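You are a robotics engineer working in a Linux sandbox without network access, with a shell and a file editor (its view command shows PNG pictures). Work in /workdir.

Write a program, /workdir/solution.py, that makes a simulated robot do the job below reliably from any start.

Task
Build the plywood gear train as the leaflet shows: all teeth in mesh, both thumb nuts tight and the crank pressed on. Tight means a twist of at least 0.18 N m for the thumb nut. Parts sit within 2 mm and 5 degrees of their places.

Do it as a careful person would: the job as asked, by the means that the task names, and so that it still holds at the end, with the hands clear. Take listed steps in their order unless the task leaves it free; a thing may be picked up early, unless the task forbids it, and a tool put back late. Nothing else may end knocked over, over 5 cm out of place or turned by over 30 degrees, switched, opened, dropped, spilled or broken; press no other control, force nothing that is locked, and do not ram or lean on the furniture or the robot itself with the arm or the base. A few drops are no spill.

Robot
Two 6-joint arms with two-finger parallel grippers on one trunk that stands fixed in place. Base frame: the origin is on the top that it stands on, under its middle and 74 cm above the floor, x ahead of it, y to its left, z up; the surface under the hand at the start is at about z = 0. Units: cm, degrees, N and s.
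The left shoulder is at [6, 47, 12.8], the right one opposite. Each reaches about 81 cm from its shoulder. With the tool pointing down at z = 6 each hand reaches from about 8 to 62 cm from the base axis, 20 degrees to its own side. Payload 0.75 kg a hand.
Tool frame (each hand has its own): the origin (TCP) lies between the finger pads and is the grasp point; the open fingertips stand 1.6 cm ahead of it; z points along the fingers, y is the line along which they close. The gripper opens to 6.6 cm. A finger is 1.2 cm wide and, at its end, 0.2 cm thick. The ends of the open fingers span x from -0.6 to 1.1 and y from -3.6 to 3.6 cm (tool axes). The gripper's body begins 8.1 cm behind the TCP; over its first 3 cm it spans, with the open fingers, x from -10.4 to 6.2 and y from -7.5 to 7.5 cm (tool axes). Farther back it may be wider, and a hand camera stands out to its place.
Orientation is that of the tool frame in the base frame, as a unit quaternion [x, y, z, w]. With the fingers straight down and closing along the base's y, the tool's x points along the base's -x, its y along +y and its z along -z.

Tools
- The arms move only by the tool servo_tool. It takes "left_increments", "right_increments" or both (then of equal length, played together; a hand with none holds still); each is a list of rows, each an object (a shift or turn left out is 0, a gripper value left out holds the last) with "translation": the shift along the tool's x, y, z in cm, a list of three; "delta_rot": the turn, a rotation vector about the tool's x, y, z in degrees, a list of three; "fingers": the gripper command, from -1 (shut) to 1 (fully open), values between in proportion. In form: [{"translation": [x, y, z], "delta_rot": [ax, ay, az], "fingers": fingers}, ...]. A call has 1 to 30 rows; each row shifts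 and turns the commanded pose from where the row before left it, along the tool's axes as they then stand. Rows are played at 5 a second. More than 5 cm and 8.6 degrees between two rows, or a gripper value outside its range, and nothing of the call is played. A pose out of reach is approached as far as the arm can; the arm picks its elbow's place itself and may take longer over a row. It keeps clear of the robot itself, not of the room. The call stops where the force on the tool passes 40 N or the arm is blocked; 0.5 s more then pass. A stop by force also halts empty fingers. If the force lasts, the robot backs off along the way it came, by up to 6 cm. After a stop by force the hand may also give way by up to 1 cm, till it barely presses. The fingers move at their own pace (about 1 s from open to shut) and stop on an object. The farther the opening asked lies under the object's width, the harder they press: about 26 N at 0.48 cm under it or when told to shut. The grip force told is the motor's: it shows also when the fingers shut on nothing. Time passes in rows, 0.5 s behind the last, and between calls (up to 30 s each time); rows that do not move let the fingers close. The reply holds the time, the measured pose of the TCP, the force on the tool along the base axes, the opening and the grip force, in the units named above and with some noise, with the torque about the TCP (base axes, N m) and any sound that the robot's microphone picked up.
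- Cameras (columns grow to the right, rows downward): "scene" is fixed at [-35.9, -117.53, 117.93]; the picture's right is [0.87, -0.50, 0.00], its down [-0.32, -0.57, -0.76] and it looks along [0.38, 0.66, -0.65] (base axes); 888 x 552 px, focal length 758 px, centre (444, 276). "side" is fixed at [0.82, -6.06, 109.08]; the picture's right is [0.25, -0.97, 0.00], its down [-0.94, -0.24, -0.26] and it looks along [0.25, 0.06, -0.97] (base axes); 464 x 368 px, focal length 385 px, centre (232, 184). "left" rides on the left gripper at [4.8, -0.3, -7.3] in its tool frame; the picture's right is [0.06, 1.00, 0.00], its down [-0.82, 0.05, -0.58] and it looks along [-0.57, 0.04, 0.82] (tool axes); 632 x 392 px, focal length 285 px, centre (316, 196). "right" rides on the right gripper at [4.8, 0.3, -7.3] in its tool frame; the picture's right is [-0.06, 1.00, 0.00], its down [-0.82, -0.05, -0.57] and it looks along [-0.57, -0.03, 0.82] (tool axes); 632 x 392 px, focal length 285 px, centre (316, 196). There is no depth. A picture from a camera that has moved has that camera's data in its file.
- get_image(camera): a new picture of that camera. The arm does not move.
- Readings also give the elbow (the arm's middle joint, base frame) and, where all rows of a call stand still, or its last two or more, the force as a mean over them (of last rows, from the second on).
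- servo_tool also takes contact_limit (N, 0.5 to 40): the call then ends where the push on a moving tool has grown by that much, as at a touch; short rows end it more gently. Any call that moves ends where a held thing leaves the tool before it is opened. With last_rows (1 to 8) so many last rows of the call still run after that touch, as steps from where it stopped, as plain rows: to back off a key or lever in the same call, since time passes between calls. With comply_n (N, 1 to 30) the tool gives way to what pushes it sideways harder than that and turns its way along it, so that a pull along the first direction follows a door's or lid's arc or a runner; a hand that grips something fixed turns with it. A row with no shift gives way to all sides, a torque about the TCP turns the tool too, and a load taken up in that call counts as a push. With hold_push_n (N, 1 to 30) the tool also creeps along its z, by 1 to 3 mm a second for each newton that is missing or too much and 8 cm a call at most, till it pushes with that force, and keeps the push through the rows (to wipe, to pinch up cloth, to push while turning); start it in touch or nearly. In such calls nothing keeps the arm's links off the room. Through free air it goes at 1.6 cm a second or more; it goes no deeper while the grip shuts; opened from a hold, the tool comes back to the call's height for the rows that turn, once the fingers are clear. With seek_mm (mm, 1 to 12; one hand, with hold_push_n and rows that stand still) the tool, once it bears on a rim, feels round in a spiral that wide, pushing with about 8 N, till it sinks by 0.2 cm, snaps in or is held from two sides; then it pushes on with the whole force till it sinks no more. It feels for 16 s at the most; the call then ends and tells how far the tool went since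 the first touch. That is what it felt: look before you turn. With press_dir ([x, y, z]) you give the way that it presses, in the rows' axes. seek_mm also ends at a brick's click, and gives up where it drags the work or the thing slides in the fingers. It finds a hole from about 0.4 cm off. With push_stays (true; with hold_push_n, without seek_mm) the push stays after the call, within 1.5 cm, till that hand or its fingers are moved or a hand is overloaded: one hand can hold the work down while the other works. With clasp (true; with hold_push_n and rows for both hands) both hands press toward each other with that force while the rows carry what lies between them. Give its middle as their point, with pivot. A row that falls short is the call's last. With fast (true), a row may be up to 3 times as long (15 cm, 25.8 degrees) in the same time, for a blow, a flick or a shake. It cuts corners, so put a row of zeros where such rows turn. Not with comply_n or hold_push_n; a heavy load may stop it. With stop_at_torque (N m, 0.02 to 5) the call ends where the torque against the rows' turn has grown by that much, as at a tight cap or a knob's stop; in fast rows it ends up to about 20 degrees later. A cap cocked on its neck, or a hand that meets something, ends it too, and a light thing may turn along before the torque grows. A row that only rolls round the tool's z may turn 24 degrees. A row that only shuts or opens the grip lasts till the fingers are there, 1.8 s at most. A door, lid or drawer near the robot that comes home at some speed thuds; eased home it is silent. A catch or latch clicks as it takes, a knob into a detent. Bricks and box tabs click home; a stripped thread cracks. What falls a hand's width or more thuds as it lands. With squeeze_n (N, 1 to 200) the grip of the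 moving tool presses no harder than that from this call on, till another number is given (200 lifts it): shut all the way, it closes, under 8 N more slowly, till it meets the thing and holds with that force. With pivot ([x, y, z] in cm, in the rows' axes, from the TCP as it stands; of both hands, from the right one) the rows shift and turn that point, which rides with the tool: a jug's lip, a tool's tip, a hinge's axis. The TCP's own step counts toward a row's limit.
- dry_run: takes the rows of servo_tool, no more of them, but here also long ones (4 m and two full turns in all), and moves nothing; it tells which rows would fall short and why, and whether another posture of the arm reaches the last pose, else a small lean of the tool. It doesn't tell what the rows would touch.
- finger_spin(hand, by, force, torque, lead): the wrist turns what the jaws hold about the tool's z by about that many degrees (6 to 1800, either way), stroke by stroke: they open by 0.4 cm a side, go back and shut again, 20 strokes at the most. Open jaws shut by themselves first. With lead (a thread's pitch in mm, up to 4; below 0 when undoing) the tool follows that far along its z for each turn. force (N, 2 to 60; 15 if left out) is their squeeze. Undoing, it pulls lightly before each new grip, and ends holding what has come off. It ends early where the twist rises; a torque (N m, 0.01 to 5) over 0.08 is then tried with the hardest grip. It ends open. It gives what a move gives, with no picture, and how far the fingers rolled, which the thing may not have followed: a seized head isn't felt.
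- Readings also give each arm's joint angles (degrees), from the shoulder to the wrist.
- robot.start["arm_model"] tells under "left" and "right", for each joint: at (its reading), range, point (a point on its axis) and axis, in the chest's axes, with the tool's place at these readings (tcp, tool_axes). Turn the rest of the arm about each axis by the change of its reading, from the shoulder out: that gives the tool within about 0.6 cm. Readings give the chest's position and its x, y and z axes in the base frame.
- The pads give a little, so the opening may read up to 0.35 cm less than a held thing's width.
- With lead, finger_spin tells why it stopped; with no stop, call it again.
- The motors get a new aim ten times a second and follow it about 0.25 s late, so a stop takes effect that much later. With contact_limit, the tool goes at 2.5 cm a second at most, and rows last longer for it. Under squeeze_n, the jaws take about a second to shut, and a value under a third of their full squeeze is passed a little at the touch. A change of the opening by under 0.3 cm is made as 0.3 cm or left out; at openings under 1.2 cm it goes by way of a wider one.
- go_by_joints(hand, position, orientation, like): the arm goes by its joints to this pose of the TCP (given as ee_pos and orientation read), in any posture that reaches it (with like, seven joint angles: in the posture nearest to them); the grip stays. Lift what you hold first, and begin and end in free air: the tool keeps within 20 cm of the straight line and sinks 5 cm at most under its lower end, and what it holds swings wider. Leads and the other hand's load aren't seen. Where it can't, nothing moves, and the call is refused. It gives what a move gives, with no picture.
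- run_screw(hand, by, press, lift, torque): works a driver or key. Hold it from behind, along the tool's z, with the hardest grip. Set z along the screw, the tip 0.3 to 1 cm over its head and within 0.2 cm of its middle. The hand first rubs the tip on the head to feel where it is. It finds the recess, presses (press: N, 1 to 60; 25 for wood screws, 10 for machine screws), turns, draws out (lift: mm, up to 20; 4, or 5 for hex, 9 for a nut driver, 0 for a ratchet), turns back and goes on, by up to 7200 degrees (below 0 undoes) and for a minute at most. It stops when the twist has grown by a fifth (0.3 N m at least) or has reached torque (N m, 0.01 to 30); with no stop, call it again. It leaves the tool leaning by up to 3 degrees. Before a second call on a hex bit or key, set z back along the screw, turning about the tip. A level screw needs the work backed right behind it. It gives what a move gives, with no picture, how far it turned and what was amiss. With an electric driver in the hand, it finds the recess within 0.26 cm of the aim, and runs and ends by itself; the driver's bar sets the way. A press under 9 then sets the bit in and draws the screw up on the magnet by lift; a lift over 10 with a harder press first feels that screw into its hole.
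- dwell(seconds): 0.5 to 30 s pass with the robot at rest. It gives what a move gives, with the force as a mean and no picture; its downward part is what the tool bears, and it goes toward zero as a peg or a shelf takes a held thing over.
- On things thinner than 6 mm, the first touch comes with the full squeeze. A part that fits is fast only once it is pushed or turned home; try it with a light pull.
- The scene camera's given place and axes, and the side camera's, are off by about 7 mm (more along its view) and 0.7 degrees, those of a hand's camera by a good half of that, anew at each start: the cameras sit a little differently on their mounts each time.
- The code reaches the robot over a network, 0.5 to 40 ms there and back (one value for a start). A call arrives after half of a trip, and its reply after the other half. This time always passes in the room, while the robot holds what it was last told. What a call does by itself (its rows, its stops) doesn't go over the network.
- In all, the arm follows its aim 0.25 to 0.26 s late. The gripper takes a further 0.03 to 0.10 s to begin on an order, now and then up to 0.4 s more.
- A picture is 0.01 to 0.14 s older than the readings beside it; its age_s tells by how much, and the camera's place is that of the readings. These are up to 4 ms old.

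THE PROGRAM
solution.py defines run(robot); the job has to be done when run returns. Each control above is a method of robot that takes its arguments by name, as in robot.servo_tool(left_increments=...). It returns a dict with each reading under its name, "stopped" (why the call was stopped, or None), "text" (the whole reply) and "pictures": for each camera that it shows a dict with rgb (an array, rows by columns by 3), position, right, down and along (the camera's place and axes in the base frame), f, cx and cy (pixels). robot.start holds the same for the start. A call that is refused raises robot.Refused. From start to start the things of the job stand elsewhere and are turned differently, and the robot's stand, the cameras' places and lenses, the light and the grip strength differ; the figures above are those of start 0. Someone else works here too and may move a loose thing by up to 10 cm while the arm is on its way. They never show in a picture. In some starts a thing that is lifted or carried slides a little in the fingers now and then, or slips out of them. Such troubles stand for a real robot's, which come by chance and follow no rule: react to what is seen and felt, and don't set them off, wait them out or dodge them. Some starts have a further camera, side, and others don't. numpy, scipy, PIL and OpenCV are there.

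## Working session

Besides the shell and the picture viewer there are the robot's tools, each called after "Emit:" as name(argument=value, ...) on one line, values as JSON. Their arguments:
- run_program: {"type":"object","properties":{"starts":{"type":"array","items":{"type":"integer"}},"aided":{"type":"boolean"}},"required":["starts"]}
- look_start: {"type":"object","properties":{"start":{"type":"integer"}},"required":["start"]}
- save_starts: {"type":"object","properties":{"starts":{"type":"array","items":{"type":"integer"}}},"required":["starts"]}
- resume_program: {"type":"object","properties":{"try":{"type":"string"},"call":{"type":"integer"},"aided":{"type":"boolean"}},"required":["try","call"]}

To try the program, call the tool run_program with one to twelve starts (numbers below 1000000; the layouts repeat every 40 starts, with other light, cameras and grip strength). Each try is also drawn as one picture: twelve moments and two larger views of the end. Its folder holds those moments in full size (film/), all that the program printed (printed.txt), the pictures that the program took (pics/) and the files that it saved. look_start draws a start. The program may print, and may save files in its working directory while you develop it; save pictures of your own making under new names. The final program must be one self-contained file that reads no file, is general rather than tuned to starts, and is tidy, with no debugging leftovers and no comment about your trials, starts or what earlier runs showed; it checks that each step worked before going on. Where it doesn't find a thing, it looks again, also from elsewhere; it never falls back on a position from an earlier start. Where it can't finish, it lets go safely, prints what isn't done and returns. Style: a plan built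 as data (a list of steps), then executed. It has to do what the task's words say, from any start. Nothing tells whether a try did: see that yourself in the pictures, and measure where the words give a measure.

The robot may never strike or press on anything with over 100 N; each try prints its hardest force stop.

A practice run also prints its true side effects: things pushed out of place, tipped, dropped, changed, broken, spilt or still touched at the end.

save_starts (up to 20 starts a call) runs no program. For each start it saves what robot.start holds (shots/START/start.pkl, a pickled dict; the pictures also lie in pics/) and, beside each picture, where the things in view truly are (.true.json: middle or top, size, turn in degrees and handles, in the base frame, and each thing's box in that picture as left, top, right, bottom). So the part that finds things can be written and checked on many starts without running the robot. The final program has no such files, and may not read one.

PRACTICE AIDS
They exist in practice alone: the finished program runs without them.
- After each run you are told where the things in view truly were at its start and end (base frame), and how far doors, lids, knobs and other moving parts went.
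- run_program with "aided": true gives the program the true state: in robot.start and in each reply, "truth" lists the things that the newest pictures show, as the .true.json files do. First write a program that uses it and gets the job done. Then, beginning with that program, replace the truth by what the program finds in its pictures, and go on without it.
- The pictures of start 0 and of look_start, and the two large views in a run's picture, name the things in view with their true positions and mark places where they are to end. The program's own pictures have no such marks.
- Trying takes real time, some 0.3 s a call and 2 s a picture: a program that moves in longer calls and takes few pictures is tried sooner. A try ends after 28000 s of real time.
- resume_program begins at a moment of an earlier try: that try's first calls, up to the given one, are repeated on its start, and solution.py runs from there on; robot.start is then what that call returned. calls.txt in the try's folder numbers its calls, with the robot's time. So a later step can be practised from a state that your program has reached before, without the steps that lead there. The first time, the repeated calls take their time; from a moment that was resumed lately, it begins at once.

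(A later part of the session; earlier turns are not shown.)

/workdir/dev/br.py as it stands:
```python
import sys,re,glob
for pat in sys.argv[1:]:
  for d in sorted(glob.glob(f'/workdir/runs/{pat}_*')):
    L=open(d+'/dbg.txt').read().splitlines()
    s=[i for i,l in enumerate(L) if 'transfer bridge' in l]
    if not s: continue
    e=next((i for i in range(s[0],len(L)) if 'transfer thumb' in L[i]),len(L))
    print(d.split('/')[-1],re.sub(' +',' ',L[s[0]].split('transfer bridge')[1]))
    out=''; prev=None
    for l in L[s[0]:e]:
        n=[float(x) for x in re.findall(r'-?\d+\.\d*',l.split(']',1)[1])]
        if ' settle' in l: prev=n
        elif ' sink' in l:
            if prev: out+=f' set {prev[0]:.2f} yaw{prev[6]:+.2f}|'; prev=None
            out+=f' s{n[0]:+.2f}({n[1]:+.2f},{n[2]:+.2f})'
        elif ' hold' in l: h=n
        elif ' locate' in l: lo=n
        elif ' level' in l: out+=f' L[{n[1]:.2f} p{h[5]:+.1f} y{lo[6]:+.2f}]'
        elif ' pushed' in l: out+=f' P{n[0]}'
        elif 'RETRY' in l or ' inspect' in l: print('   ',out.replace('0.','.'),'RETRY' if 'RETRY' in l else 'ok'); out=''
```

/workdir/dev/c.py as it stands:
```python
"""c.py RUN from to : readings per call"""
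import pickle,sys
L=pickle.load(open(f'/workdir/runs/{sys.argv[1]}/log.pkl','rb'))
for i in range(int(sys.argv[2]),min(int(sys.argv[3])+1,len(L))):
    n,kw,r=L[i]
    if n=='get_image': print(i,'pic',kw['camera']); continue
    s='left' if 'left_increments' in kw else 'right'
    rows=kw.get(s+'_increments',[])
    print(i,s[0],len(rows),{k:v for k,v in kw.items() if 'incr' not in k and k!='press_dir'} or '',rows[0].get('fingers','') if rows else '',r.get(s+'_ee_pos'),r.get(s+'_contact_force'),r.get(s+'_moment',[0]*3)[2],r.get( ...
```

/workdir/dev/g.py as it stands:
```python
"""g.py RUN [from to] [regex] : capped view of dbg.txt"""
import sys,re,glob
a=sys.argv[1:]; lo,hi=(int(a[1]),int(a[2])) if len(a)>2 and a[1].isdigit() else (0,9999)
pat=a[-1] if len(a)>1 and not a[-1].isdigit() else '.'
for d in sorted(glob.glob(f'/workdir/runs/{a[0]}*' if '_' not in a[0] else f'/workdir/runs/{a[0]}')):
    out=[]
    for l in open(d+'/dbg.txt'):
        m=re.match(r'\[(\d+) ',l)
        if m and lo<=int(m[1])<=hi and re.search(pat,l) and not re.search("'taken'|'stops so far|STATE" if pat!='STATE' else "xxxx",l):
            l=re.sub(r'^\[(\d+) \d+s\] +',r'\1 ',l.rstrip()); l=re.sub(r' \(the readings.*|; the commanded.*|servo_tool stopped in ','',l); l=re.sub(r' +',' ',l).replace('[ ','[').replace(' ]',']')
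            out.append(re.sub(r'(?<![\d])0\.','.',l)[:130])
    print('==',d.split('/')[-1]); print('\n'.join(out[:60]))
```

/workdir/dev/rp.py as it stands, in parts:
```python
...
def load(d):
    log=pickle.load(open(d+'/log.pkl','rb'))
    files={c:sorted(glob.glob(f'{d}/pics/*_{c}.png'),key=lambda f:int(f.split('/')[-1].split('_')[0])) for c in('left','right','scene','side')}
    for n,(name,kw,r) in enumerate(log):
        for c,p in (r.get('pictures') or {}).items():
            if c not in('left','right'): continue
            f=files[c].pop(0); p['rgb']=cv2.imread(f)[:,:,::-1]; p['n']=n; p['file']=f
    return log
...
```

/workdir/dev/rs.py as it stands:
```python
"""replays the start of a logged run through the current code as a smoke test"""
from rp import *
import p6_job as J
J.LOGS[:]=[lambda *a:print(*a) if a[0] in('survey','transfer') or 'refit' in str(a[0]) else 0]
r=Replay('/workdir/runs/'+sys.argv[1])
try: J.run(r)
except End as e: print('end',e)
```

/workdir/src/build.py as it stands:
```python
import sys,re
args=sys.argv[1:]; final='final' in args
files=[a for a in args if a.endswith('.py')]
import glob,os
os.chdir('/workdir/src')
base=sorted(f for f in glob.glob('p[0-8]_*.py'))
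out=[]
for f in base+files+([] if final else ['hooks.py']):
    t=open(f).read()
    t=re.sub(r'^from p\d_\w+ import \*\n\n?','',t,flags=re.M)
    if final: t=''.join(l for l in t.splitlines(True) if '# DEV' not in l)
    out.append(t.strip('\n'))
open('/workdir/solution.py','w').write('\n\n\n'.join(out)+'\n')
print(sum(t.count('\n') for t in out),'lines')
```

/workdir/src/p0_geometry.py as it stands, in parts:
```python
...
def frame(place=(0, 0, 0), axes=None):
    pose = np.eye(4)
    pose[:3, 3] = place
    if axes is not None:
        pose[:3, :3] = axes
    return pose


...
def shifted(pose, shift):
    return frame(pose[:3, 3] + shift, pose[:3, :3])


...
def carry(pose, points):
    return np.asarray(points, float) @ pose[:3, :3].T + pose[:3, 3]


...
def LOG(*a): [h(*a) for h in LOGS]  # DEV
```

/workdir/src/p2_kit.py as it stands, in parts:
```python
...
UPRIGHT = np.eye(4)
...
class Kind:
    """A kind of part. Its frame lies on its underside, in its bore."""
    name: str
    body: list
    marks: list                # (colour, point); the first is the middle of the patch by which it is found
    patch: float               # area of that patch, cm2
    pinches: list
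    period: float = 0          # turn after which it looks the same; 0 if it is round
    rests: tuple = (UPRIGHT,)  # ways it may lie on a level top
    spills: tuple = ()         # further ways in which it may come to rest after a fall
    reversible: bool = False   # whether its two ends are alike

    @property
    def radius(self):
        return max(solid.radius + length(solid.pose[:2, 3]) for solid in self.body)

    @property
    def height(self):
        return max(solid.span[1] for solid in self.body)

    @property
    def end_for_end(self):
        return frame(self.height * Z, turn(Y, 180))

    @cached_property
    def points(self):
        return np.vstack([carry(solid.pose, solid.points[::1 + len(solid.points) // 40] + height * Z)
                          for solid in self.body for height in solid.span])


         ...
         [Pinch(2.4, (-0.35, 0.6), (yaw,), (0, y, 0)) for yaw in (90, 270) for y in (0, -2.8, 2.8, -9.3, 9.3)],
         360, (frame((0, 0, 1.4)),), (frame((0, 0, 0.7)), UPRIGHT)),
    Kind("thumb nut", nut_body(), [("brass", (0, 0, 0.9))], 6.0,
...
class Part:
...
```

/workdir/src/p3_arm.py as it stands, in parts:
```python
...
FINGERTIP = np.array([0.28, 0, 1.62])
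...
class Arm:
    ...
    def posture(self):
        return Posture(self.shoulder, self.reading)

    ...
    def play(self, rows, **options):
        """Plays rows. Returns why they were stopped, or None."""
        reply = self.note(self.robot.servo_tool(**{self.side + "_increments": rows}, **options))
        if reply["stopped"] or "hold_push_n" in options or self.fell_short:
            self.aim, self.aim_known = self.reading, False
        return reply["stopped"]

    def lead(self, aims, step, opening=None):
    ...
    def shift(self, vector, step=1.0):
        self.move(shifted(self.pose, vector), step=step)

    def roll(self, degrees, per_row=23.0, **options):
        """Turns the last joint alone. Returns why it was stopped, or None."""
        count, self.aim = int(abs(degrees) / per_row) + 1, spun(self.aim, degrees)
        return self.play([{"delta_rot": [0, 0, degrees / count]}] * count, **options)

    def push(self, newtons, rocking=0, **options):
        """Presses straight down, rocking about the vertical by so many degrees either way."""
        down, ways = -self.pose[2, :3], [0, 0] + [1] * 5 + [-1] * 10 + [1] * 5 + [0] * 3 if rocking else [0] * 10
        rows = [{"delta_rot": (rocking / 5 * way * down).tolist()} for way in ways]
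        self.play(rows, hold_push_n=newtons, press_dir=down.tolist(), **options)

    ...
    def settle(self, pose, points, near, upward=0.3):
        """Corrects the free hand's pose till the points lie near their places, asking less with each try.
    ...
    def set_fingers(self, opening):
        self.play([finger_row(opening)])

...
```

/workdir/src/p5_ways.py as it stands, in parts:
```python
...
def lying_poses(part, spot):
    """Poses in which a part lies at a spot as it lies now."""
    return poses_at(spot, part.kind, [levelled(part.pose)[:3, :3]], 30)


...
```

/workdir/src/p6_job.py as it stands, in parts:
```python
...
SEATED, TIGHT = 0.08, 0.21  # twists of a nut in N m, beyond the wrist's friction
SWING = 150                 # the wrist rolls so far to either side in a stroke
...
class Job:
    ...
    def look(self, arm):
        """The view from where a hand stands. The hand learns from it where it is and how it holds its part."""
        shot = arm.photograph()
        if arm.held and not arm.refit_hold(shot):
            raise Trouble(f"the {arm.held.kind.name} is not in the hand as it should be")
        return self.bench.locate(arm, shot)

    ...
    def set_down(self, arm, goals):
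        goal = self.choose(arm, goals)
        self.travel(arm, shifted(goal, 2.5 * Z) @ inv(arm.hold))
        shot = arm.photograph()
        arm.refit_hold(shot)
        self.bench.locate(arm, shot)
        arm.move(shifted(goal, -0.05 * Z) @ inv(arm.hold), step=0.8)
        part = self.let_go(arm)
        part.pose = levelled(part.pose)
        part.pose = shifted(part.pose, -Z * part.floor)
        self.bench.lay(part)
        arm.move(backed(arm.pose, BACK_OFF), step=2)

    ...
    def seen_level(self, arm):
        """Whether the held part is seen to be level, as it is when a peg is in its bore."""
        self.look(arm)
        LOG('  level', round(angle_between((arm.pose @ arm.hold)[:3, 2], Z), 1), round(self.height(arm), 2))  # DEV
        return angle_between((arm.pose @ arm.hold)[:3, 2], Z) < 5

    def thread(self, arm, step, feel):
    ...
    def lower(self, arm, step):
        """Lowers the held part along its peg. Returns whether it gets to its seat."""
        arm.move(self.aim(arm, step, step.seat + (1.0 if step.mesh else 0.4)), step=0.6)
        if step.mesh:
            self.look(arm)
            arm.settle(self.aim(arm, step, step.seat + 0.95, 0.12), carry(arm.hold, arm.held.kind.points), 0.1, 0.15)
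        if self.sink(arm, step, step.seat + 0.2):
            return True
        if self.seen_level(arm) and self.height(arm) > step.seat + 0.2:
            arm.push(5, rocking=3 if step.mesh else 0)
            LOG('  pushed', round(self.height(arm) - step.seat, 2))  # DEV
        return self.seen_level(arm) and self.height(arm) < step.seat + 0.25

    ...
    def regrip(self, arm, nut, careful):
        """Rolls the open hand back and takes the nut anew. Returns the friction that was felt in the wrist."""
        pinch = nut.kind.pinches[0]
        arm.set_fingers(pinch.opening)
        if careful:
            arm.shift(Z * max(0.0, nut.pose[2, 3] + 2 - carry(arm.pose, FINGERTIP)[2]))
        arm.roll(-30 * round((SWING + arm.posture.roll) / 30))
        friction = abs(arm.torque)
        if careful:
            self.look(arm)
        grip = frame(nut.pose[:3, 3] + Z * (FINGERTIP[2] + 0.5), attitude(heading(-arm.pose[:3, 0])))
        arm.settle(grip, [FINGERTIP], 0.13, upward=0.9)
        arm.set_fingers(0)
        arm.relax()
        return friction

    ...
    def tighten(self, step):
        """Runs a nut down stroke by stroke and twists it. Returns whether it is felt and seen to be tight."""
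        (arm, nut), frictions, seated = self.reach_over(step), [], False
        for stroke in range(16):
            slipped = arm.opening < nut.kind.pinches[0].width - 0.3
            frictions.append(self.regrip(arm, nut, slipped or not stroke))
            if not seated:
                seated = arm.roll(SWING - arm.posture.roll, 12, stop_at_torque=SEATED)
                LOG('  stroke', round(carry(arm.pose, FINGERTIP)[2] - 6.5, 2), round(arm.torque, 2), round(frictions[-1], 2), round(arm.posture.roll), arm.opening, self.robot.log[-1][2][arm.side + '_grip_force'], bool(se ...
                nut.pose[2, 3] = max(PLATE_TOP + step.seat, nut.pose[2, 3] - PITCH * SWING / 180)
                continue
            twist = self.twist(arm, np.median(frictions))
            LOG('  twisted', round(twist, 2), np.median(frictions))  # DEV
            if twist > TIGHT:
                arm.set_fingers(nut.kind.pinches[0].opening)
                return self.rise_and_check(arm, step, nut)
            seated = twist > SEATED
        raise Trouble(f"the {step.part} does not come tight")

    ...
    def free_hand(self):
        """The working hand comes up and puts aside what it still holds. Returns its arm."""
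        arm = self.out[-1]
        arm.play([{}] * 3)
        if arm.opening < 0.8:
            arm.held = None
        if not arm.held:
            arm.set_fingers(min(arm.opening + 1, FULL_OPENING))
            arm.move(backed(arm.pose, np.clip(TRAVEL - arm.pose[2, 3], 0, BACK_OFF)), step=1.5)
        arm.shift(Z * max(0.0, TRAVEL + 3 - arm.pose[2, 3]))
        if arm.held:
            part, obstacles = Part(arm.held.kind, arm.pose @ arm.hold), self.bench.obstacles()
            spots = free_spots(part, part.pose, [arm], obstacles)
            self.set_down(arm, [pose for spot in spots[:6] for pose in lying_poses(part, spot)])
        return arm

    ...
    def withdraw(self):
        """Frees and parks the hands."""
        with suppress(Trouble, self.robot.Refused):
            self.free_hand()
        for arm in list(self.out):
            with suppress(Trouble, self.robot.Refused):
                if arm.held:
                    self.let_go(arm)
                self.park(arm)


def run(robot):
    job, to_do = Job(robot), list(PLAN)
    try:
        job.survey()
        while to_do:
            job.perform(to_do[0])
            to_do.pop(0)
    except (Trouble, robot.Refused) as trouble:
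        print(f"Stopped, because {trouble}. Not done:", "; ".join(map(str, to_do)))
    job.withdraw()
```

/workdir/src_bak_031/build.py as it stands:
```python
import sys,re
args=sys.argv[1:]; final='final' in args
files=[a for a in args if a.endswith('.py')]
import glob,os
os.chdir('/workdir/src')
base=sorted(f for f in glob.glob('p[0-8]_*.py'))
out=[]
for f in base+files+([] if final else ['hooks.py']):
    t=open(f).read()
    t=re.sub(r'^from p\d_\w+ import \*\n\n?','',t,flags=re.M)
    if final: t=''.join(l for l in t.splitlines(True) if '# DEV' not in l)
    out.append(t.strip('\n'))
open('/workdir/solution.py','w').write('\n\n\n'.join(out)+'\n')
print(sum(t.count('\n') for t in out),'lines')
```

```bash
cd /workdir; python - <<'E'
def sub(p,*pairs):
    t=open(p).read()
    for a,b in pairs:
        assert t.count(a)==1,(p,a,t.count(a)); t=t.replace(a,b)
    open(p,'w').write(t)
sub('src/p2_kit.py',
('''    reversible: bool = False   # whether its two ends are alike
''','''    reversible: bool = False   # whether its two ends are alike
    bores: tuple = ((0, 0, 0),)  # that go onto the pegs first
'''),
('''360, (frame((0, 0, 1.4)),), (frame((0, 0, 0.7)), UPRIGHT)),''','''360, (frame((0, 0, 1.4)),), (frame((0, 0, 0.7)), UPRIGHT), bores=((0, 11.2, 0), (0, -11.2, 0))),'''))
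sub('src/p6_job.py',
('''            arm.push(5, rocking=3 if step.mesh else 0)
''','''            bores = carry(arm.hold, arm.held.kind.bores)
            lowest = bores[carry(arm.pose, bores)[:, 2].argmin()]
            arm.push(5, rocking=6 if step.mesh or len(bores) > 1 else 0, pivot=lowest.tolist())
'''),
('''        """Lowers the held part along its peg. Returns whether it gets to its seat."""
''','''        """Lowers the held part along its peg. Returns whether it gets to its seat.

        Teeth that land on teeth, and a second bore that lands on its stud, are rocked in about the bore that is on."""
'''),
('''[:3, 2], Z) < 5
''','''[:3, 2], Z) < 6
'''),
('''        part.pose = shifted(part.pose, -Z * part.floor)
''','''        part.pose = shifted(part.pose, Z * (Part(part.kind, goal).floor - part.floor))
'''),
('''for pose in lying_poses(part, spot)])''','''for pose in lying_poses(part, spot)] or [arm.held.pose])'''),
('''        """The working hand comes up and puts aside what it still holds. Returns its arm."""''','''        """The working hand comes up and puts what it still holds aside or, for want of room, back. Returns its arm."""'''),
('''    except (Trouble, robot.Refused) as trouble:''','''    except Exception as trouble:
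        LOG(__import__('traceback').format_exc())  # DEV'''),
('''        with suppress(Trouble, self.robot.Refused):
            self.free_hand()''','''        with suppress(Exception):
            self.free_hand()'''),
('''            with suppress(Trouble, self.robot.Refused):
                if''','''            with suppress(Trouble, self.robot.Refused):
                if'''))
E
python dev/g.py 031 'twisted|press' | awk '/==/{printf "\n%s ",$2;next} /twisted/{printf "t%s ",$3} /press/{printf "p%s ",$3}'; echo; python dev/g.py 031_start49 295 400 'transfer|TROUBLE|STOPPED|refit|search|HEARD|closed|RETRY'; python dev/g.py 031_start34 135 190 'transfer|TROUBLE|STOPPED|refit|search|HEARD|closed|RETRY'
```

```text
031_start29 t.28 t.31 p15 p22 p30 
031_start34 t.28 t.3 p15 p22 
031_start38 t.24 t.29 p15 
031_start39 t.28 t.39 p15 p22 p30 
031_start40 t.26 t.26 p15 
031_start41 t.32 t.34 p15 
031_start42 t.33 t.45 p15 p22 
031_start43 t.33 t.38 p15 
031_start44 t.33 t.37 p15 
031_start45 
031_start46 t.29 t.3 p15 p22 
031_start49 t.1 t.1 t.11 t.07 t.25 t.28 p15 
== 031_start49
313 STOPPED row 9 (left hand): the held thing left the tool
== 031_start34
135 refit 1 204 .8 [-.12 -.07 -.05 .02 .2 -.5] [43.56 27.41 -.1]
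137 refit 1 190 .86 [-. .01 .09 -.03 .19 -.12] [43.55 27.41 -.01]
140 closed 4.37 4.55
142 STOPPED row 7 (left hand): the held thing left the tool
142 TROUBLE the left arm was stopped: stopped in row 7 (left hand): the held thing left the tool
148 transfer green gear 1 [41.5 26.8 -.2] left 0 4.55 .9 True
150 refit 1 203 .8 [-.05 -.07 .1 -.17 .03 -.51] [41.46 26.7 -.05]
152 refit 1 193 .87 [. -.02 .05 -.03 .14 -.25] [41.46 26.68 -.]
154 closed 4.37 4.55
172 transfer red gear 1 [19.5 -35.9 -.1] right 0 2.2 .6 True
175 refit 1 133 .77 [-.06 -.07 .03 -.48 .53 -1.29] [19.44 -35.95 -.11]
177 refit 1 124 .88 [.08 -.01 .03 -.29 -.3 -.53] [19.53 -35.97 -.08]
178 closed 2.05 2.2
```

```bash
cd /workdir; python dev/g.py 031_start49 262 400 'stroke|twisted|STOPPED|inspect|sink|level|transfer' ; python dev/c.py 031_start49 306 322
```

```text
== 031_start49
276 sink -.1 [-.01 .03] [-.8 4. 2.8]
277 level .3 5.34
281 inspect 92 .96 [-.01 -.01 .62 .08 -.19 8.68]
292 stroke .91 .12 .08 149 2.66 33.3 False
301 stroke .87 .18 .07 149 2.64 32.7 False
313 STOPPED row 9 (left hand): the held thing left the tool
313 stroke 1.74 .1 .07 -48 .0 25.5 True
340 twisted .1 .07529303812001911
352 twisted .1 .07946727059204828
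375 twisted .11 .09378060133992598
397 twisted .07 .10809393208780368
306 l 2   [25.03, 6.39, 8.31] [2.1, -5.8, -1.8] -0.07 4.24 0.0  
307 l 2   [24.85, 6.49, 8.34] [-1.2, 0.4, -2.5] 0.09 4.24 0.1  
308 l 2   [24.92, 6.4, 8.35] [-1.4, 1.8, -1.8] -0.1 4.24 0.1  
309 l 2   [24.9, 6.33, 8.36] [0.8, -2.0, -2.8] 0.05 4.24 0.1  
310 l 2   [25.01, 6.29, 9.52] [1.9, -2.6, -3.7] -0.02 4.24 0.1  
311 l 1  -1.0 [24.94, 6.3, 9.58] [0.4, -3.0, 0.5] -0.03 2.68 32.6  
312 l 2   [24.93, 6.19, 9.54] [4.2, -9.8, -0.6] -0.04 2.68 32.9  
313 l 25 {'stop_at_torque': 0.08}  [24.88, 6.42, 9.68] [1.4, -1.7, -0.5] 0.1 0.0 25.5 e commanded pose is now the measured one 
314 l 1  0.28787878787878785 [24.91, 6.49, 9.66] [-1.4, 4.0, -0.1] 0.0 4.24 0.0  
315 l 1   [24.88, 6.48, 10.12] [0.0, 0.5, -4.8] -0.05 4.24 0.1  
316 l 4   [24.97, 6.34, 10.32] [2.6, -3.9, -3.0] -0.12 4.24 0.0  
317 pic left
318 l 3   [25.06, 6.17, 8.67] [0.2, 1.1, 2.6] -0.01 4.24 0.1  
319 l 2   [24.93, 6.33, 8.49] [5.8, -11.0, -1.8] 0.1 4.24 0.0  
320 l 2   [24.86, 6.37, 8.8] [3.9, -10.4, -1.0] 0.1 4.24 0.0  
321 l 1  -1.0 [24.96, 6.4, 8.78] [5.2, -10.7, 0.5] 0.12 2.68 33.5  
322 l 1   [24.96, 6.4, 8.78] [2.2, -4.8, 0.8] 0.03 2.68 33.1  
```

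```bash
cd /workdir; python dev/g.py 031_start49 301 322 . ; python dev/g.py 031_start49 397 450 'stroke|twisted|STOPPED|inspect'; python - <<'E'
import pickle,numpy as np
L=pickle.load(open('/workdir/runs/031_start49/log.pkl','rb'))
for i in range(303,313):
    n,kw,r=L[i]
    print(i,[ (np.round(x.get('translation',0),2).tolist(),np.round(x.get('delta_rot',0),2).tolist()) for x in kw['left_increments'][:3]],r['left_joint angles'])
E
```

```text
== 031_start49
301 stroke .87 .18 .07 149 2.64 32.7 False
303 settle .33 [-.04 -.14 -.33 .22 .64 .]
304 settle .522 [-.01 -.06 -.57 .29 .4 .24]
305 settle .597 [-.12 .19 -.6 .87 .77 .24]
306 settle .55 [.09 .07 -.59 .67 .13 .4]
307 settle .561 [-.09 .18 -.56 .87 .61 -.08]
308 settle .513 [-.02 .09 -.55 .53 .46 .08]
309 settle .496 [-.05 .02 -.54 .53 .47 .16]
313 STOPPED row 9 (left hand): the held thing left the tool
313 stroke 1.74 .1 .07 -48 .0 25.5 True
317 locate 259 .86 [-.03 -.02 -.03 .27 -.01 -.35] [1.15]
318 settle .229 [.1 -.14 -.17 .06 -.08 .54]
319 settle .318 [-.04 .02 -.35 .44 .19 .29]
320 settle .13 [-.1 .06 -.04 .03 .18 -.18]
== 031_start49
397 twisted .07 .10809393208780368
403 stroke .81 .13 .1 149 2.68 33.0 False
408 stroke .7 .11 .11 150 2.68 32.7 False
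413 stroke .66 .16 .11 150 2.64 32.9 False
419 STOPPED row 19 (left hand): the torque grew by the amount asked
419 stroke .58 -.25 .07 65 2.64 33.1 True
430 twisted .25 .10395427366192878
433 inspect 96 1.0 [-.02 -.01 .03 .17 .14 3.96]
303 [(0, [0.0, 0.0, -21.43]), (0, [0.0, 0.0, -21.43]), (0, [0.0, 0.0, -21.43])] [64.6, 22.3, 0.0, 86.7, 1.4, 71.8, 149.2]
304 [([-0.01, -0.02, -0.0], [0.07, -0.04, 0.07]), ([-0.13, -0.03, -0.29], [0.45, 0.24, 0.0])] [64.6, 22.3, 0.0, 87.1, 1.2, 71.3, 149.6]
305 [([-0.08, 0.04, 0.34], [-0.3, -0.51, -0.01]), ([-0.05, 0.01, -0.52], [0.26, 0.28, 0.04])] [64.6, 22.3, 0.0, 87.2, 1.1, 71.9, 149.6]
306 [([-0.02, -0.06, 0.48], [-0.09, -0.47, 0.04]), ([0.15, -0.11, -0.53], [0.63, 0.9, 0.04])] [64.6, 22.3, 0.0, 87.2, 0.7, 71.4, 149.8]
307 [([-0.09, 0.11, 0.57], [-0.59, -0.7, 0.38]), ([0.08, 0.07, -0.53], [0.05, 0.67, 0.37])] [64.6, 22.3, 0.0, 87.2, 1.1, 71.9, 149.3]
308 [([0.0, -0.01, 0.46], [-0.2, -0.37, -0.45]), ([0.16, -0.09, -0.5], [0.5, 0.8, -0.06])] [64.6, 22.3, 0.0, 87.2, 1.1, 71.6, 149.4]
309 [([-0.09, 0.06, 0.43], [-0.41, -0.6, 0.42]), ([0.08, -0.03, -0.49], [0.28, 0.55, 0.08])] [64.6, 22.3, 0.0, 87.2, 1.2, 71.5, 149.4]
310 [([0.05, -0.07, -1.07], [0.82, 1.08, 0.08]), ([0.02, -0.03, -0.49], [0.36, 0.46, 0.04])] [64.6, 20.8, 0.0, 87.1, 0.9, 71.6, 149.2]
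311 [(0, 0)] [64.7, 20.8, 0.0, 87.1, 0.9, 71.8, 149.2]
312 [([-0.06, 0.18, 0.33], [-0.33, -0.46, 0.06]), ([-0.06, 0.18, 0.34], [-0.33, -0.46, 0.06])] [64.7, 20.7, 0.0, 87.2, 1.0, 71.4, 149.2]
```

```bash
cd /workdir; cat > dev/sub.py <<'E'
def sub(p,*pairs):
    p='/workdir/src/'+p; t=open(p).read()
    for a,b in pairs:
        assert t.count(a)==1,(p,a,t.count(a)); t=t.replace(a,b)
    open(p,'w').write(t)
E
cd dev; python - <<'E'
from sub import sub
sub('p6_job.py',
('''        arm.settle(grip, [FINGERTIP], 0.13, upward=0.9)
        arm.set_fingers(0)''','''        if arm.settle(grip, [FINGERTIP], 0.13, upward=0.9) > 0.35:
            arm.shift(2 * Z)
            self.look(arm)
            arm.settle(grip, [FINGERTIP], 0.13, upward=0.9)
        arm.set_fingers(0)'''),
('''                seated = arm.roll(SWING - arm.posture.roll, 12, stop_at_torque=SEATED)
''','''                seated = "torque" in arm.roll(SWING - arm.posture.roll, 12, stop_at_torque=SEATED)
'''))
sub('p3_arm.py',
('''        """Plays rows. Returns why they were stopped, or None."""''','''        """Plays rows. Returns why they were stopped, if they were."""'''),
('''        return reply["stopped"]
''','''        return reply["stopped"] or ""
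'''),
('''Returns why it was stopped, or None."""''','''Returns why it was stopped, if it was."""'''))
E
cd ..; grep -h STOPPED runs/03[01]_*/dbg.txt | sed 's/.*hand): //; s/(the readings.*//' | cut -c1-100 | sort | uniq -c; python src/build.py; cd dev; python rs.py 031_start42 2>&1 | tail -3 | cut -c1-300
```

```text
      4 the held thing left the tool; the commanded pose is now the measured one
     43 the torque grew by the amount asked; the commanded pose is now the measured one
1955 lines
transfer crank 1 [14.3 -3.6  0. ] left 0 2.4 3.6 True
  refit 1 132 0.88 [-0.32  0.27 -0.04  0.06 -0.07 -6.97] [13.98 -3.31 -0.04]
  refit 1 134 0.81 [ 0.01 -0.    0.03 -0.42  0.06  0.03] [13.99 -3.31 -0.01]
```

```bash
cd /workdir; cp -r src src_bak_037
```

```text
(no output)
```

Emit:
run_program(starts=[45,47,48,50,51,52,53,54,55,58,65,85])

```text
start 45: the program ran to its end; ended at 850 s after 521 calls; force stops 0; side effects: none; picture: runs/037_start45/film.png
truly, at the start (base frame, cm): short spacer middle [46.6, 13.5, 0.6], turned -169.0 degrees; tall spacer middle [12.8, 30.4, 1.1], turned 173.0 degrees; black pillar middle [17.7, -30.1, 2.1], turned -162.0 degrees; black pillar middle [17.4, -19.5, 2.1], turned -112.0 degrees; blue gear middle [42.8, 24.4, 2.2], turned -4.0 degrees; yellow gear middle [14.3, 15.8, 0.9], turned -160.0 degrees; green gear middle [24.3, 28.8, 0.9], turned -116.0 degrees; red gear middle [11.8, -3.1, 0.9], turned 175.0 degrees; gear bridge middle [42.1, -12.0, 1.7], turned -112.0 degrees; thumb nut middle [36.0, -33.3, 0.7], turned 169.0 degrees; thumb nut middle [46.1, -27.6, 0.7], turned 173.0 degrees; orange crank middle [27.5, -26.4, 1.0], turned 153.0 degrees; bridge rest middle [42.1, -12.0, 0.7],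 turned -112.0 degrees; leaflet middle [62.2, -8.0, 13.3], turned -86.0 degrees
truly, at the end (base frame, cm): short spacer middle [30.0, -0.5, 2.4], turned -168.0 degrees; tall spacer middle [30.0, -6.1, 2.9], turned -65.0 degrees; black pillar middle [30.0, -11.2, 3.9], turned -127.0 degrees; black pillar middle [30.0, 11.2, 3.9], turned -111.0 degrees; blue gear middle [24.1, 2.1, 4.0], turned -27.0 degrees; yellow gear middle [30.0, 5.5, 2.7], turned -156.0 degrees; green gear middle [30.0, -0.5, 3.8], turned -119.0 degrees; red gear middle [30.0, -6.1, 4.9], turned 176.0 degrees; gear bridge middle [29.9, 0.0, 6.2], turned -90.0 degrees; thumb nut middle [30.0, -11.2, 7.2], turned -152.0 degrees; thumb nut middle [30.0, 11.2, 7.2], turned -155.0 degrees; orange crank middle [24.1, 0.9, 6.3], turned -89.0 degrees; bridge rest middle [42.1, -12.0, 0.7], turned -113.0 degrees
1 troubles

start 47: the program ran to its end; ended at 820 s after 500 calls; force stops 0; side effects: none; picture: runs/037_start47/film.png
truly, at the start (base frame, cm): short spacer middle [44.6, 17.3, 0.6], turned -83.0 degrees; tall spacer middle [33.8, 30.7, 1.1], turned -144.0 degrees; black pillar middle [29.7, -19.6, 2.1], turned -45.0 degrees; black pillar middle [45.5, 2.1, 2.1], turned -99.0 degrees; blue gear middle [46.2, 45.6, 2.2], turned 8.0 degrees; yellow gear middle [25.1, 36.8, 0.9], turned -107.0 degrees; green gear middle [1.1, 30.9, 0.9], turned 81.0 degrees; red gear middle [49.5, -14.8, 0.9], turned -23.0 degrees; gear bridge middle [39.2, 9.2, 1.7], turned -96.0 degrees; thumb nut middle [11.8, -35.7, 0.7], turned -114.0 degrees; thumb nut middle [30.6, -33.0, 0.7], turned -44.0 degrees; orange crank middle [14.3, -26.1, 1.0], turned 31.0 degrees;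 bridge rest middle [39.2, 9.2, 0.7], turned -96.0 degrees; leaflet middle [61.5, 17.7, 13.3], turned -93.0 degrees
truly, at the end (base frame, cm): black pillar middle [30.0, -1.2, 3.9], turned 17.0 degrees; black pillar middle [30.0, 21.2, 3.9], turned -97.0 degrees; blue gear middle [24.1, 12.1, 4.0], turned 0.0 degrees; yellow gear middle [30.0, 15.5, 2.7], turned -120.0 degrees; green gear middle [30.0, 9.5, 3.8], turned 78.0 degrees; red gear middle [30.0, 3.9, 4.9], turned 7.0 degrees; gear bridge middle [30.0, 10.0, 6.2], turned -90.0 degrees; thumb nut middle [30.0, -1.2, 7.2], turned -123.0 degrees; thumb nut middle [30.0, 21.2, 7.2], turned -23.0 degrees; orange crank middle [10.4, -1.4, 1.5], turned -94.0 degrees; bridge rest middle [39.1, 9.3, 0.7], turned -96.0 degrees
Stopped, because no way was found to bring the crank. Not done: mount the crank on the shaft; press the crank on the shaft
6 troubles

start 48: the program ran to its end; ended at 763 s after 486 calls; force stops 0; side effects: none; picture: runs/037_start48/film.png
truly, at the start (base frame, cm): short spacer middle [13.0, 0.6, 0.6], turned 52.0 degrees; tall spacer middle [39.4, 19.8, 1.1], turned -117.0 degrees; black pillar middle [18.9, -32.0, 2.1], turned -133.0 degrees; black pillar middle [16.4, 5.6, 2.1], turned 81.0 degrees; blue gear middle [28.7, 29.6, 2.2], turned 33.0 degrees; yellow gear middle [9.5, 16.5, 0.9], turned 44.0 degrees; green gear middle [27.5, 43.9, 0.9], turned -134.0 degrees; red gear middle [34.9, -20.3, 0.9], turned -108.0 degrees; gear bridge middle [41.0, -0.7, 1.7], turned -95.0 degrees; thumb nut middle [22.4, -12.2, 0.7], turned 128.0 degrees; thumb nut middle [4.0, -31.6, 0.7], turned 52.0 degrees; orange crank middle [33.2, -10.6, 1.0],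 turned -70.0 degrees; leaflet middle [62.6, 21.8, 13.3], turned -101.0 degrees
truly, at the end (base frame, cm): short spacer middle [30.0, 9.5, 2.4], turned 16.0 degrees; tall spacer middle [30.0, 3.9, 2.9], turned -153.0 degrees; black pillar middle [30.0, -1.2, 3.9], turned -72.0 degrees; black pillar middle [30.0, 21.2, 3.9], turned 81.0 degrees; blue gear middle [24.1, 12.1, 4.0], turned 39.0 degrees; yellow gear middle [30.0, 15.5, 2.7], turned 49.0 degrees; green gear middle [30.0, 9.5, 3.8], turned -150.0 degrees; red gear middle [30.0, 3.9, 4.9], turned -87.0 degrees; gear bridge middle [30.0, 10.0, 6.2], turned -90.0 degrees; thumb nut middle [30.0, 21.2, 7.2], turned 158.0 degrees; thumb nut middle [30.0, -1.2, 7.2], turned 16.0 degrees; orange crank middle [24.1, 11.0, 6.3], turned -89.0 degrees; leaflet middle [62.6, 21.8, 13.3], turned -101.0 degrees
1 troubles

start 50: the program ran to its end; ended at 737 s after 472 calls; force stops 0; side effects: none; picture: runs/037_start50/film.png
truly, at the start (base frame, cm): short spacer middle [25.5, 23.0, 0.6], turned 90.0 degrees; tall spacer middle [28.6, 16.9, 1.1], turned -103.0 degrees; black pillar middle [21.3, -14.0, 2.1], turned 1.0 degrees; black pillar middle [12.8, -9.6, 2.1], turned 146.0 degrees; blue gear middle [28.7, 40.1, 2.2], turned -73.0 degrees; yellow gear middle [35.4, 29.9, 0.9], turned 2.0 degrees; green gear middle [43.6, 18.2, 0.9], turned -3.0 degrees; red gear middle [26.9, -30.1, 0.9], turned -30.0 degrees; gear bridge middle [47.5, -10.4, 1.7], turned -82.0 degrees; thumb nut middle [38.5, -45.6, 0.7], turned 93.0 degrees; thumb nut middle [43.2, -37.8, 0.7], turned -165.0 degrees; orange crank middle [6.3, -22.6, 1.0], turned 161.0 degrees; bridge rest middle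 [47.5, -10.4, 0.7], turned -82.0 degrees; leaflet middle [67.3, 6.1, 13.3], turned -95.0 degrees
truly, at the end (base frame, cm): short spacer middle [35.0, -5.5, 2.4], turned 76.0 degrees; tall spacer middle [35.0, -11.1, 2.9], turned -73.0 degrees; black pillar middle [35.0, -16.2, 3.9], turned 25.0 degrees; black pillar middle [35.0, 6.2, 3.9], turned 146.0 degrees; blue gear middle [29.1, -2.9, 4.0], turned -78.0 degrees; yellow gear middle [35.0, 0.5, 2.7], turned -48.0 degrees; green gear middle [35.0, -5.5, 3.8], turned -11.0 degrees; red gear middle [35.0, -11.1, 4.9], turned -3.0 degrees; gear bridge middle [35.0, -5.0, 6.2], turned -90.0 degrees; thumb nut middle [35.0, -16.2, 7.2], turned 129.0 degrees; thumb nut middle [35.0, 6.2, 7.2], turned -151.0 degrees; orange crank middle [29.1, -4.1, 6.3], turned -90.0 degrees
0 troubles

start 51: the program ran to its end; ended at 758 s after 467 calls; force stops 0; side effects: none; picture: runs/037_start51/film.png
truly, at the start (base frame, cm): short spacer middle [30.4, 33.6, 0.6], turned 136.0 degrees; tall spacer middle [46.1, 25.5, 1.1], turned 20.0 degrees; black pillar middle [51.9, -18.5, 2.1], turned -48.0 degrees; black pillar middle [39.3, -34.8, 2.1], turned -67.0 degrees; blue gear middle [21.5, 44.5, 2.2], turned 55.0 degrees; yellow gear middle [13.6, 17.5, 0.9], turned 170.0 degrees; green gear middle [41.3, 38.1, 0.9], turned 84.0 degrees; red gear middle [29.5, -22.4, 0.9], turned -93.0 degrees; gear bridge middle [43.7, -6.9, 1.7], turned -108.0 degrees; thumb nut middle [9.3, -2.4, 0.7], turned -145.0 degrees; thumb nut middle [15.2, -28.5, 0.7], turned -1.0 degrees; orange crank middle [30.1, -31.0, 1.0], turned 9.0 degrees; bridge rest middle [43.7, -6.9, 0.7], turned -108.0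 degrees; leaflet middle [66.0, -5.0, 13.3], turned -89.0 degrees
truly, at the end (base frame, cm): short spacer middle [35.0, 4.5, 2.4], turned 141.0 degrees; tall spacer middle [35.0, -1.1, 2.9], turned -15.0 degrees; black pillar middle [35.0, 16.1, 3.9], turned -52.0 degrees; black pillar middle [35.0, -6.2, 3.9], turned 6.0 degrees; blue gear middle [29.1, 7.1, 4.0], turned 52.0 degrees; yellow gear middle [35.0, 10.5, 2.7], turned 168.0 degrees; green gear middle [35.0, 4.5, 3.8], turned 60.0 degrees; red gear middle [35.0, -1.1, 4.9], turned -83.0 degrees; gear bridge middle [35.0, 5.0, 6.2], turned -90.0 degrees; thumb nut middle [35.0, 16.2, 7.2], turned -162.0 degrees; thumb nut middle [35.0, -6.2, 7.2], turned 13.0 degrees; orange crank middle [29.1, 5.9, 6.3], turned -89.0 degrees
0 troubles

start 52: the program ran to its end; ended at 761 s after 478 calls; force stops 0; side effects: none; picture: runs/037_start52/film.png
truly, at the start (base frame, cm): short spacer middle [52.5, 6.0, 0.6], turned 145.0 degrees; tall spacer middle [20.2, 3.6, 1.1], turned 34.0 degrees; black pillar middle [9.6, -28.1, 2.1], turned 38.0 degrees; black pillar middle [47.4, -33.8, 2.1], turned -95.0 degrees; blue gear middle [32.2, 39.0, 2.2], turned -170.0 degrees; yellow gear middle [17.8, 18.9, 0.9], turned 152.0 degrees; green gear middle [37.9, 23.2, 0.9], turned -157.0 degrees; red gear middle [34.6, -30.9, 0.9], turned 138.0 degrees; gear bridge middle [45.2, 3.2, 1.7], turned -90.0 degrees; thumb nut middle [34.8, -44.3, 0.7], turned 112.0 degrees; thumb nut middle [13.2, -7.7, 0.7], turned 106.0 degrees; orange crank middle [17.8, -28.4, 1.0], turned -34.0 degrees; bridge rest middle [45.2, 3.2, 0.7], turned -90.0 degrees; leaflet middle [66.4, -6.0, 13.3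], turned -89.0 degrees
truly, at the end (base frame, cm): black pillar middle [35.0, 6.2, 3.9], turned 85.0 degrees; black pillar middle [35.0, -16.2, 3.9], turned -23.0 degrees; blue gear middle [29.1, -2.9, 4.0], turned 180.0 degrees; yellow gear middle [35.0, 0.5, 2.7], turned 132.0 degrees; green gear middle [35.0, -5.5, 3.8], turned -156.0 degrees; red gear middle [35.0, -11.1, 4.9], turned 177.0 degrees; gear bridge middle [35.0, -5.1, 6.2], turned -90.0 degrees; thumb nut middle [35.0, -16.2, 7.2], turned 132.0 degrees; thumb nut middle [35.0, 6.2, 7.2], turned 121.0 degrees; orange crank middle [29.1, -4.0, 6.3], turned -90.0 degrees
0 troubles

start 53: the program ran to its end; ended at 736 s after 449 calls; force stops 0; side effects: none; picture: runs/037_start53/film.png
truly, at the start (base frame, cm): short spacer middle [6.8, 24.9, 0.6], turned -26.0 degrees; tall spacer middle [43.8, 19.5, 1.1], turned 60.0 degrees; black pillar middle [34.3, -33.5, 2.1], turned -52.0 degrees; black pillar middle [37.8, -45.8, 2.1], turned -26.0 degrees; blue gear middle [18.6, 26.6, 2.2], turned 54.0 degrees; yellow gear middle [31.9, 20.4, 0.9], turned 70.0 degrees; green gear middle [31.1, 35.9, 0.9], turned 148.0 degrees; red gear middle [49.0, -30.3, 0.9], turned -113.0 degrees; gear bridge middle [50.2, -7.2, 1.7], turned -75.0 degrees; thumb nut middle [26.1, -44.7, 0.7], turned 85.0 degrees; thumb nut middle [14.0, -26.6, 0.7], turned -87.0 degrees; orange crank middle [22.1, -23.7, 1.0], turned 48.0 degrees; bridge rest middle [50.2, -7.2, 0.7], turned -75.0 degrees; leaflet middle [70.1, -4.9, 13.3], turned -88.0 degrees
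truly, at the end (base frame, cm): short spacer middle [35.0, -5.5, 2.4], turned -4.0 degrees; black pillar middle [35.0, 6.2, 3.9], turned -25.0 degrees; black pillar middle [35.0, -16.3, 3.9], turned 47.0 degrees; blue gear middle [29.1, -2.9, 4.0], turned 54.0 degrees; yellow gear middle [35.0, 0.5, 2.7], turned 24.0 degrees; green gear middle [35.0, -5.5, 3.8], turned 132.0 degrees; red gear middle [35.0, -11.1, 4.9], turned -83.0 degrees; gear bridge middle [35.0, -5.0, 6.2], turned -90.0 degrees; thumb nut middle [35.0, -16.2, 7.2], turned 179.0 degrees; thumb nut middle [35.0, 6.2, 7.2], turned -67.0 degrees; orange crank middle [29.1, -4.0, 6.3], turned -90.0 degrees
0 troubles

start 54: the program ran to its end; ended at 727 s after 456 calls; force stops 0; side effects: none; picture: runs/037_start54/film.png
truly, at the start (base frame, cm): short spacer middle [15.8, 3.3, 0.6], turned 48.0 degrees; tall spacer middle [20.2, 16.5, 1.1], turned 139.0 degrees; black pillar middle [26.9, -20.0, 2.1], turned -141.0 degrees; black pillar middle [31.5, -16.3, 2.1], turned -129.0 degrees; blue gear middle [4.5, 18.5, 2.2], turned 35.0 degrees; yellow gear middle [45.1, 26.0, 0.9], turned -1.0 degrees; green gear middle [28.9, 43.6, 0.9], turned -130.0 degrees; red gear middle [42.5, -24.3, 0.9], turned 86.0 degrees; gear bridge middle [46.0, -5.6, 1.7], turned -93.0 degrees; thumb nut middle [16.8, 11.5, 0.7], turned -3.0 degrees; thumb nut middle [21.4, -16.0, 0.7], turned 25.0 degrees; orange crank middle [35.2, -35.6, 1.0], turned -15.0 degrees; bridge rest middle [46.0, -5.6, 0.7], turned -93.0 degrees; leaflet middle [65.6, 1.0, 13.3], turned -101.0 degrees
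truly, at the end (base frame, cm): short spacer middle [35.0, 4.5, 2.4], turned 50.0 degrees; tall spacer middle [35.0, -1.1, 2.9], turned 139.0 degrees; black pillar middle [35.0, -6.3, 3.9], turned -92.0 degrees; black pillar middle [35.0, 16.2, 3.9], turned -129.0 degrees; blue gear middle [29.1, 7.1, 4.0], turned 28.0 degrees; yellow gear middle [35.0, 10.5, 2.7], turned -12.0 degrees; green gear middle [35.0, 4.5, 3.8], turned -137.0 degrees; red gear middle [35.0, -1.1, 4.9], turned 106.0 degrees; gear bridge middle [35.0, 5.1, 6.2], turned -90.0 degrees; thumb nut middle [35.0, 16.2, 7.2], turned 12.0 degrees; thumb nut middle [35.0, -6.2, 7.2], turned 130.0 degrees; orange crank middle [29.1, 6.0, 6.3], turned -90.0 degrees
0 troubles

start 55: the program ran to its end; ended at 800 s after 501 calls; force stops 0; side effects: none; picture: runs/037_start55/film.png
truly, at the start (base frame, cm): short spacer middle [12.9, 4.8, 0.6], turned -135.0 degrees; tall spacer middle [42.5, 31.6, 1.1], turned -102.0 degrees; black pillar middle [30.3, -34.0, 2.1], turned 33.0 degrees; black pillar middle [18.8, -3.4, 2.1], turned -104.0 degrees; blue gear middle [36.0, 31.6, 2.2], turned -3.0 degrees; yellow gear middle [7.3, 14.7, 0.9], turned 94.0 degrees; green gear middle [37.1, 41.6, 0.9], turned 78.0 degrees; red gear middle [1.5, -30.0, 0.9], turned -88.0 degrees; gear bridge middle [45.5, 7.0, 1.7], turned -68.0 degrees; thumb nut middle [42.9, -8.6, 0.7], turned 140.0 degrees; thumb nut middle [29.3, -18.8, 0.7], turned -95.0 degrees; orange crank middle [17.0, -26.2, 1.0], turned -100.0 degrees; bridge rest middle [45.5, 7.0, 0.7], turned -68.0 degrees; leaflet middle [63.7, 16.2, 13.3], turned -92.0 degrees
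truly, at the end (base frame, cm): short spacer middle [30.0, 9.5, 2.4], turned -123.0 degrees; tall spacer middle [30.0, 3.9, 2.9], turned -104.0 degrees; black pillar middle [30.0, -1.2, 3.9], turned 104.0 degrees; black pillar middle [30.0, 21.2, 3.9], turned -104.0 degrees; blue gear middle [24.1, 12.1, 4.0], turned -11.0 degrees; yellow gear middle [30.0, 15.5, 2.7], turned 85.0 degrees; green gear middle [30.0, 9.5, 3.8], turned 83.0 degrees; red gear middle [30.0, 3.9, 4.9], turned -176.0 degrees; gear bridge middle [30.0, 10.0, 6.2], turned -90.0 degrees; thumb nut middle [30.0, 21.2, 7.2], turned 156.0 degrees; thumb nut middle [30.0, -1.2, 7.2], turned -64.0 degrees; orange crank middle [24.1, 10.9, 6.3], turned -89.0 degrees
0 troubles

start 58: the program ran to its end; ended at 1030 s after 366 calls; force stops 0; side effects: none; picture: runs/037_start58/film.png
truly, at the start (base frame, cm): short spacer middle [12.6, -6.2, 0.6], turned 52.0 degrees; tall spacer middle [21.9, -6.9, 1.1], turned -150.0 degrees; black pillar middle [27.7, -56.8, 2.1], turned -34.0 degrees; black pillar middle [41.1, -46.9, 2.1], turned 65.0 degrees; blue gear middle [22.8, 17.1, 2.2], turned -98.0 degrees; yellow gear middle [50.6, 29.7, 0.9], turned 8.0 degrees; green gear middle [39.9, 17.1, 0.9], turned 62.0 degrees; red gear middle [22.1, -32.3, 0.9], turned 60.0 degrees; gear bridge middle [46.8, -11.4, 1.7], turned -99.0 degrees; thumb nut middle [40.4, -37.3, 0.7], turned 126.0 degrees; thumb nut middle [45.6, -28.0, 0.7], turned -68.0 degrees; orange crank middle [26.4, -47.5, 1.0], turned -90.0 degrees; bridge rest middle [46.8, -11.4, 0.7], turned -99.0 degrees; leaflet middle [64.0, -18.2, 13.3], turned -94.0 degrees
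truly, at the end (base frame, cm): short spacer middle [12.6, -6.2, 0.6], turned 52.0 degrees; tall spacer middle [21.9, -6.9, 1.1], turned -150.0 degrees; black pillar middle [27.7, -56.8, 2.1], turned -34.0 degrees; black pillar middle [41.1, -46.9, 2.1], turned 65.0 degrees; blue gear middle [22.8, 17.1, 2.2], turned -98.0 degrees; yellow gear middle [50.6, 29.7, 0.9], turned 8.0 degrees; green gear middle [39.9, 17.1, 0.9], turned 62.0 degrees; red gear middle [22.1, -32.3, 0.9], turned 60.0 degrees; gear bridge middle [46.8, -11.4, 1.7], turned -99.0 degrees; thumb nut middle [40.4, -37.3, 0.7], turned 126.0 degrees; thumb nut middle [45.6, -28.0, 0.7], turned -68.0 degrees; orange crank middle [15.9, -15.0, 1.0], turned -9.0 degrees
Stopped, because no way was found to bring the short spacer. Not done: mount the short spacer on the middle axle; mount the tall spacer on the right axle; mount the yellow gear on the left axle; mount the blue gear on the front axle; mount the green gear on the middle axle; mount the red gear on the right axle; mount the pillar on the left stud; mount the pillar on the right stud; mount the bridge on the studs; mount the thumb nut on the left stud; tighten the thumb nut on the left stud; mount the thumb nut on the right stud; tighten the thumb nut on the right stud; mount the crank on the shaft; press the crank on the shaft
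6 troubles

start 65: the program ran to its end; ended at 806 s after 483 calls; force stops 0; side effects: none; picture: runs/037_start65/film.png
truly, at the start (base frame, cm): short spacer middle [35.7, 16.1, 0.6], turned 20.0 degrees; tall spacer middle [16.8, 19.4, 1.1], turned -103.0 degrees; black pillar middle [42.3, -44.6, 2.1], turned -166.0 degrees; black pillar middle [26.4, -21.3, 2.1], turned 156.0 degrees; blue gear middle [24.8, 46.8, 2.2], turned 175.0 degrees; yellow gear middle [35.2, 45.7, 0.9], turned 177.0 degrees; green gear middle [48.4, 27.3, 0.9], turned 125.0 degrees; red gear middle [5.7, -26.5, 0.9], turned 163.0 degrees; gear bridge middle [43.8, 2.8, 1.7], turned -78.0 degrees; thumb nut middle [26.8, -42.1, 0.7], turned -136.0 degrees; thumb nut middle [11.1, -10.8, 0.7], turned 91.0 degrees; orange crank middle [42.1, -15.1, 1.0], turned -63.0 degrees; bridge rest middle [43.8, 2.8, 0.7], turned -78.0 degrees; leaflet middle [64.6, -4.0, 13.3], turned -96.0 degrees
truly, at the end (base frame, cm): short spacer middle [30.0, -0.5, 2.4], turned 32.0 degrees; tall spacer middle [30.0, -6.1, 2.9], turned -102.0 degrees; black pillar middle [30.0, -11.2, 3.9], turned -93.0 degrees; black pillar middle [30.0, 11.2, 3.9], turned 155.0 degrees; blue gear middle [24.1, 2.1, 4.0], turned 153.0 degrees; yellow gear middle [30.0, 5.5, 2.7], turned 168.0 degrees; green gear middle [30.0, -0.5, 3.8], turned 96.0 degrees; red gear middle [30.0, -6.1, 4.9], turned 156.0 degrees; gear bridge middle [30.0, 0.0, 6.2], turned -90.0 degrees; thumb nut middle [30.0, -11.2, 7.2], turned -98.0 degrees; thumb nut middle [30.0, 11.2, 7.2], turned 110.0 degrees; orange crank middle [24.1, 0.9, 6.3], turned -89.0 degrees
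0 troubles

start 85: the program ran to its end; ended at 799 s after 475 calls; force stops 0; side effects: none; picture: runs/037_start85/film.png
truly, at the start (base frame, cm): short spacer middle [46.6, 13.5, 0.6], turned -169.0 degrees; tall spacer middle [12.8, 30.4, 1.1], turned 173.0 degrees; black pillar middle [17.7, -30.1, 2.1], turned -162.0 degrees; black pillar middle [17.4, -19.5, 2.1], turned -112.0 degrees; blue gear middle [42.8, 24.4, 2.2], turned -4.0 degrees; yellow gear middle [14.3, 15.8, 0.9], turned -160.0 degrees; green gear middle [24.3, 28.8, 0.9], turned -116.0 degrees; red gear middle [11.8, -3.1, 0.9], turned 175.0 degrees; gear bridge middle [42.1, -12.0, 1.7], turned -112.0 degrees; thumb nut middle [36.0, -33.3, 0.7], turned 169.0 degrees; thumb nut middle [46.1, -27.6, 0.7], turned 173.0 degrees; orange crank middle [27.5, -26.4, 1.0], turned 153.0 degrees; bridge rest middle [42.1, -12.0, 0.7], turned -112.0 degrees; leaflet middle [62.2, -8.0, 13.3], turned -86.0 degrees
truly, at the end (base frame, cm): short spacer middle [30.0, -0.5, 2.4], turned -168.0 degrees; black pillar middle [30.0, -11.3, 3.9], turned -126.0 degrees; black pillar middle [30.0, 11.1, 3.9], turned -111.0 degrees; blue gear middle [24.1, 2.1, 4.0], turned 0.0 degrees; yellow gear middle [30.0, 5.5, 2.7], turned -156.0 degrees; green gear middle [30.0, -0.5, 3.8], turned -119.0 degrees; red gear middle [30.0, -6.1, 4.9], turned 176.0 degrees; gear bridge middle [30.0, 0.0, 6.2], turned -90.0 degrees; thumb nut middle [30.0, -11.2, 7.2], turned -155.0 degrees; thumb nut middle [30.0, 11.2, 7.2], turned -154.0 degrees; orange crank middle [24.1, 0.9, 6.3], turned -90.0 degrees; bridge rest middle [42.2, -12.0, 0.7], turned -112.0 degrees
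0 troubles
```

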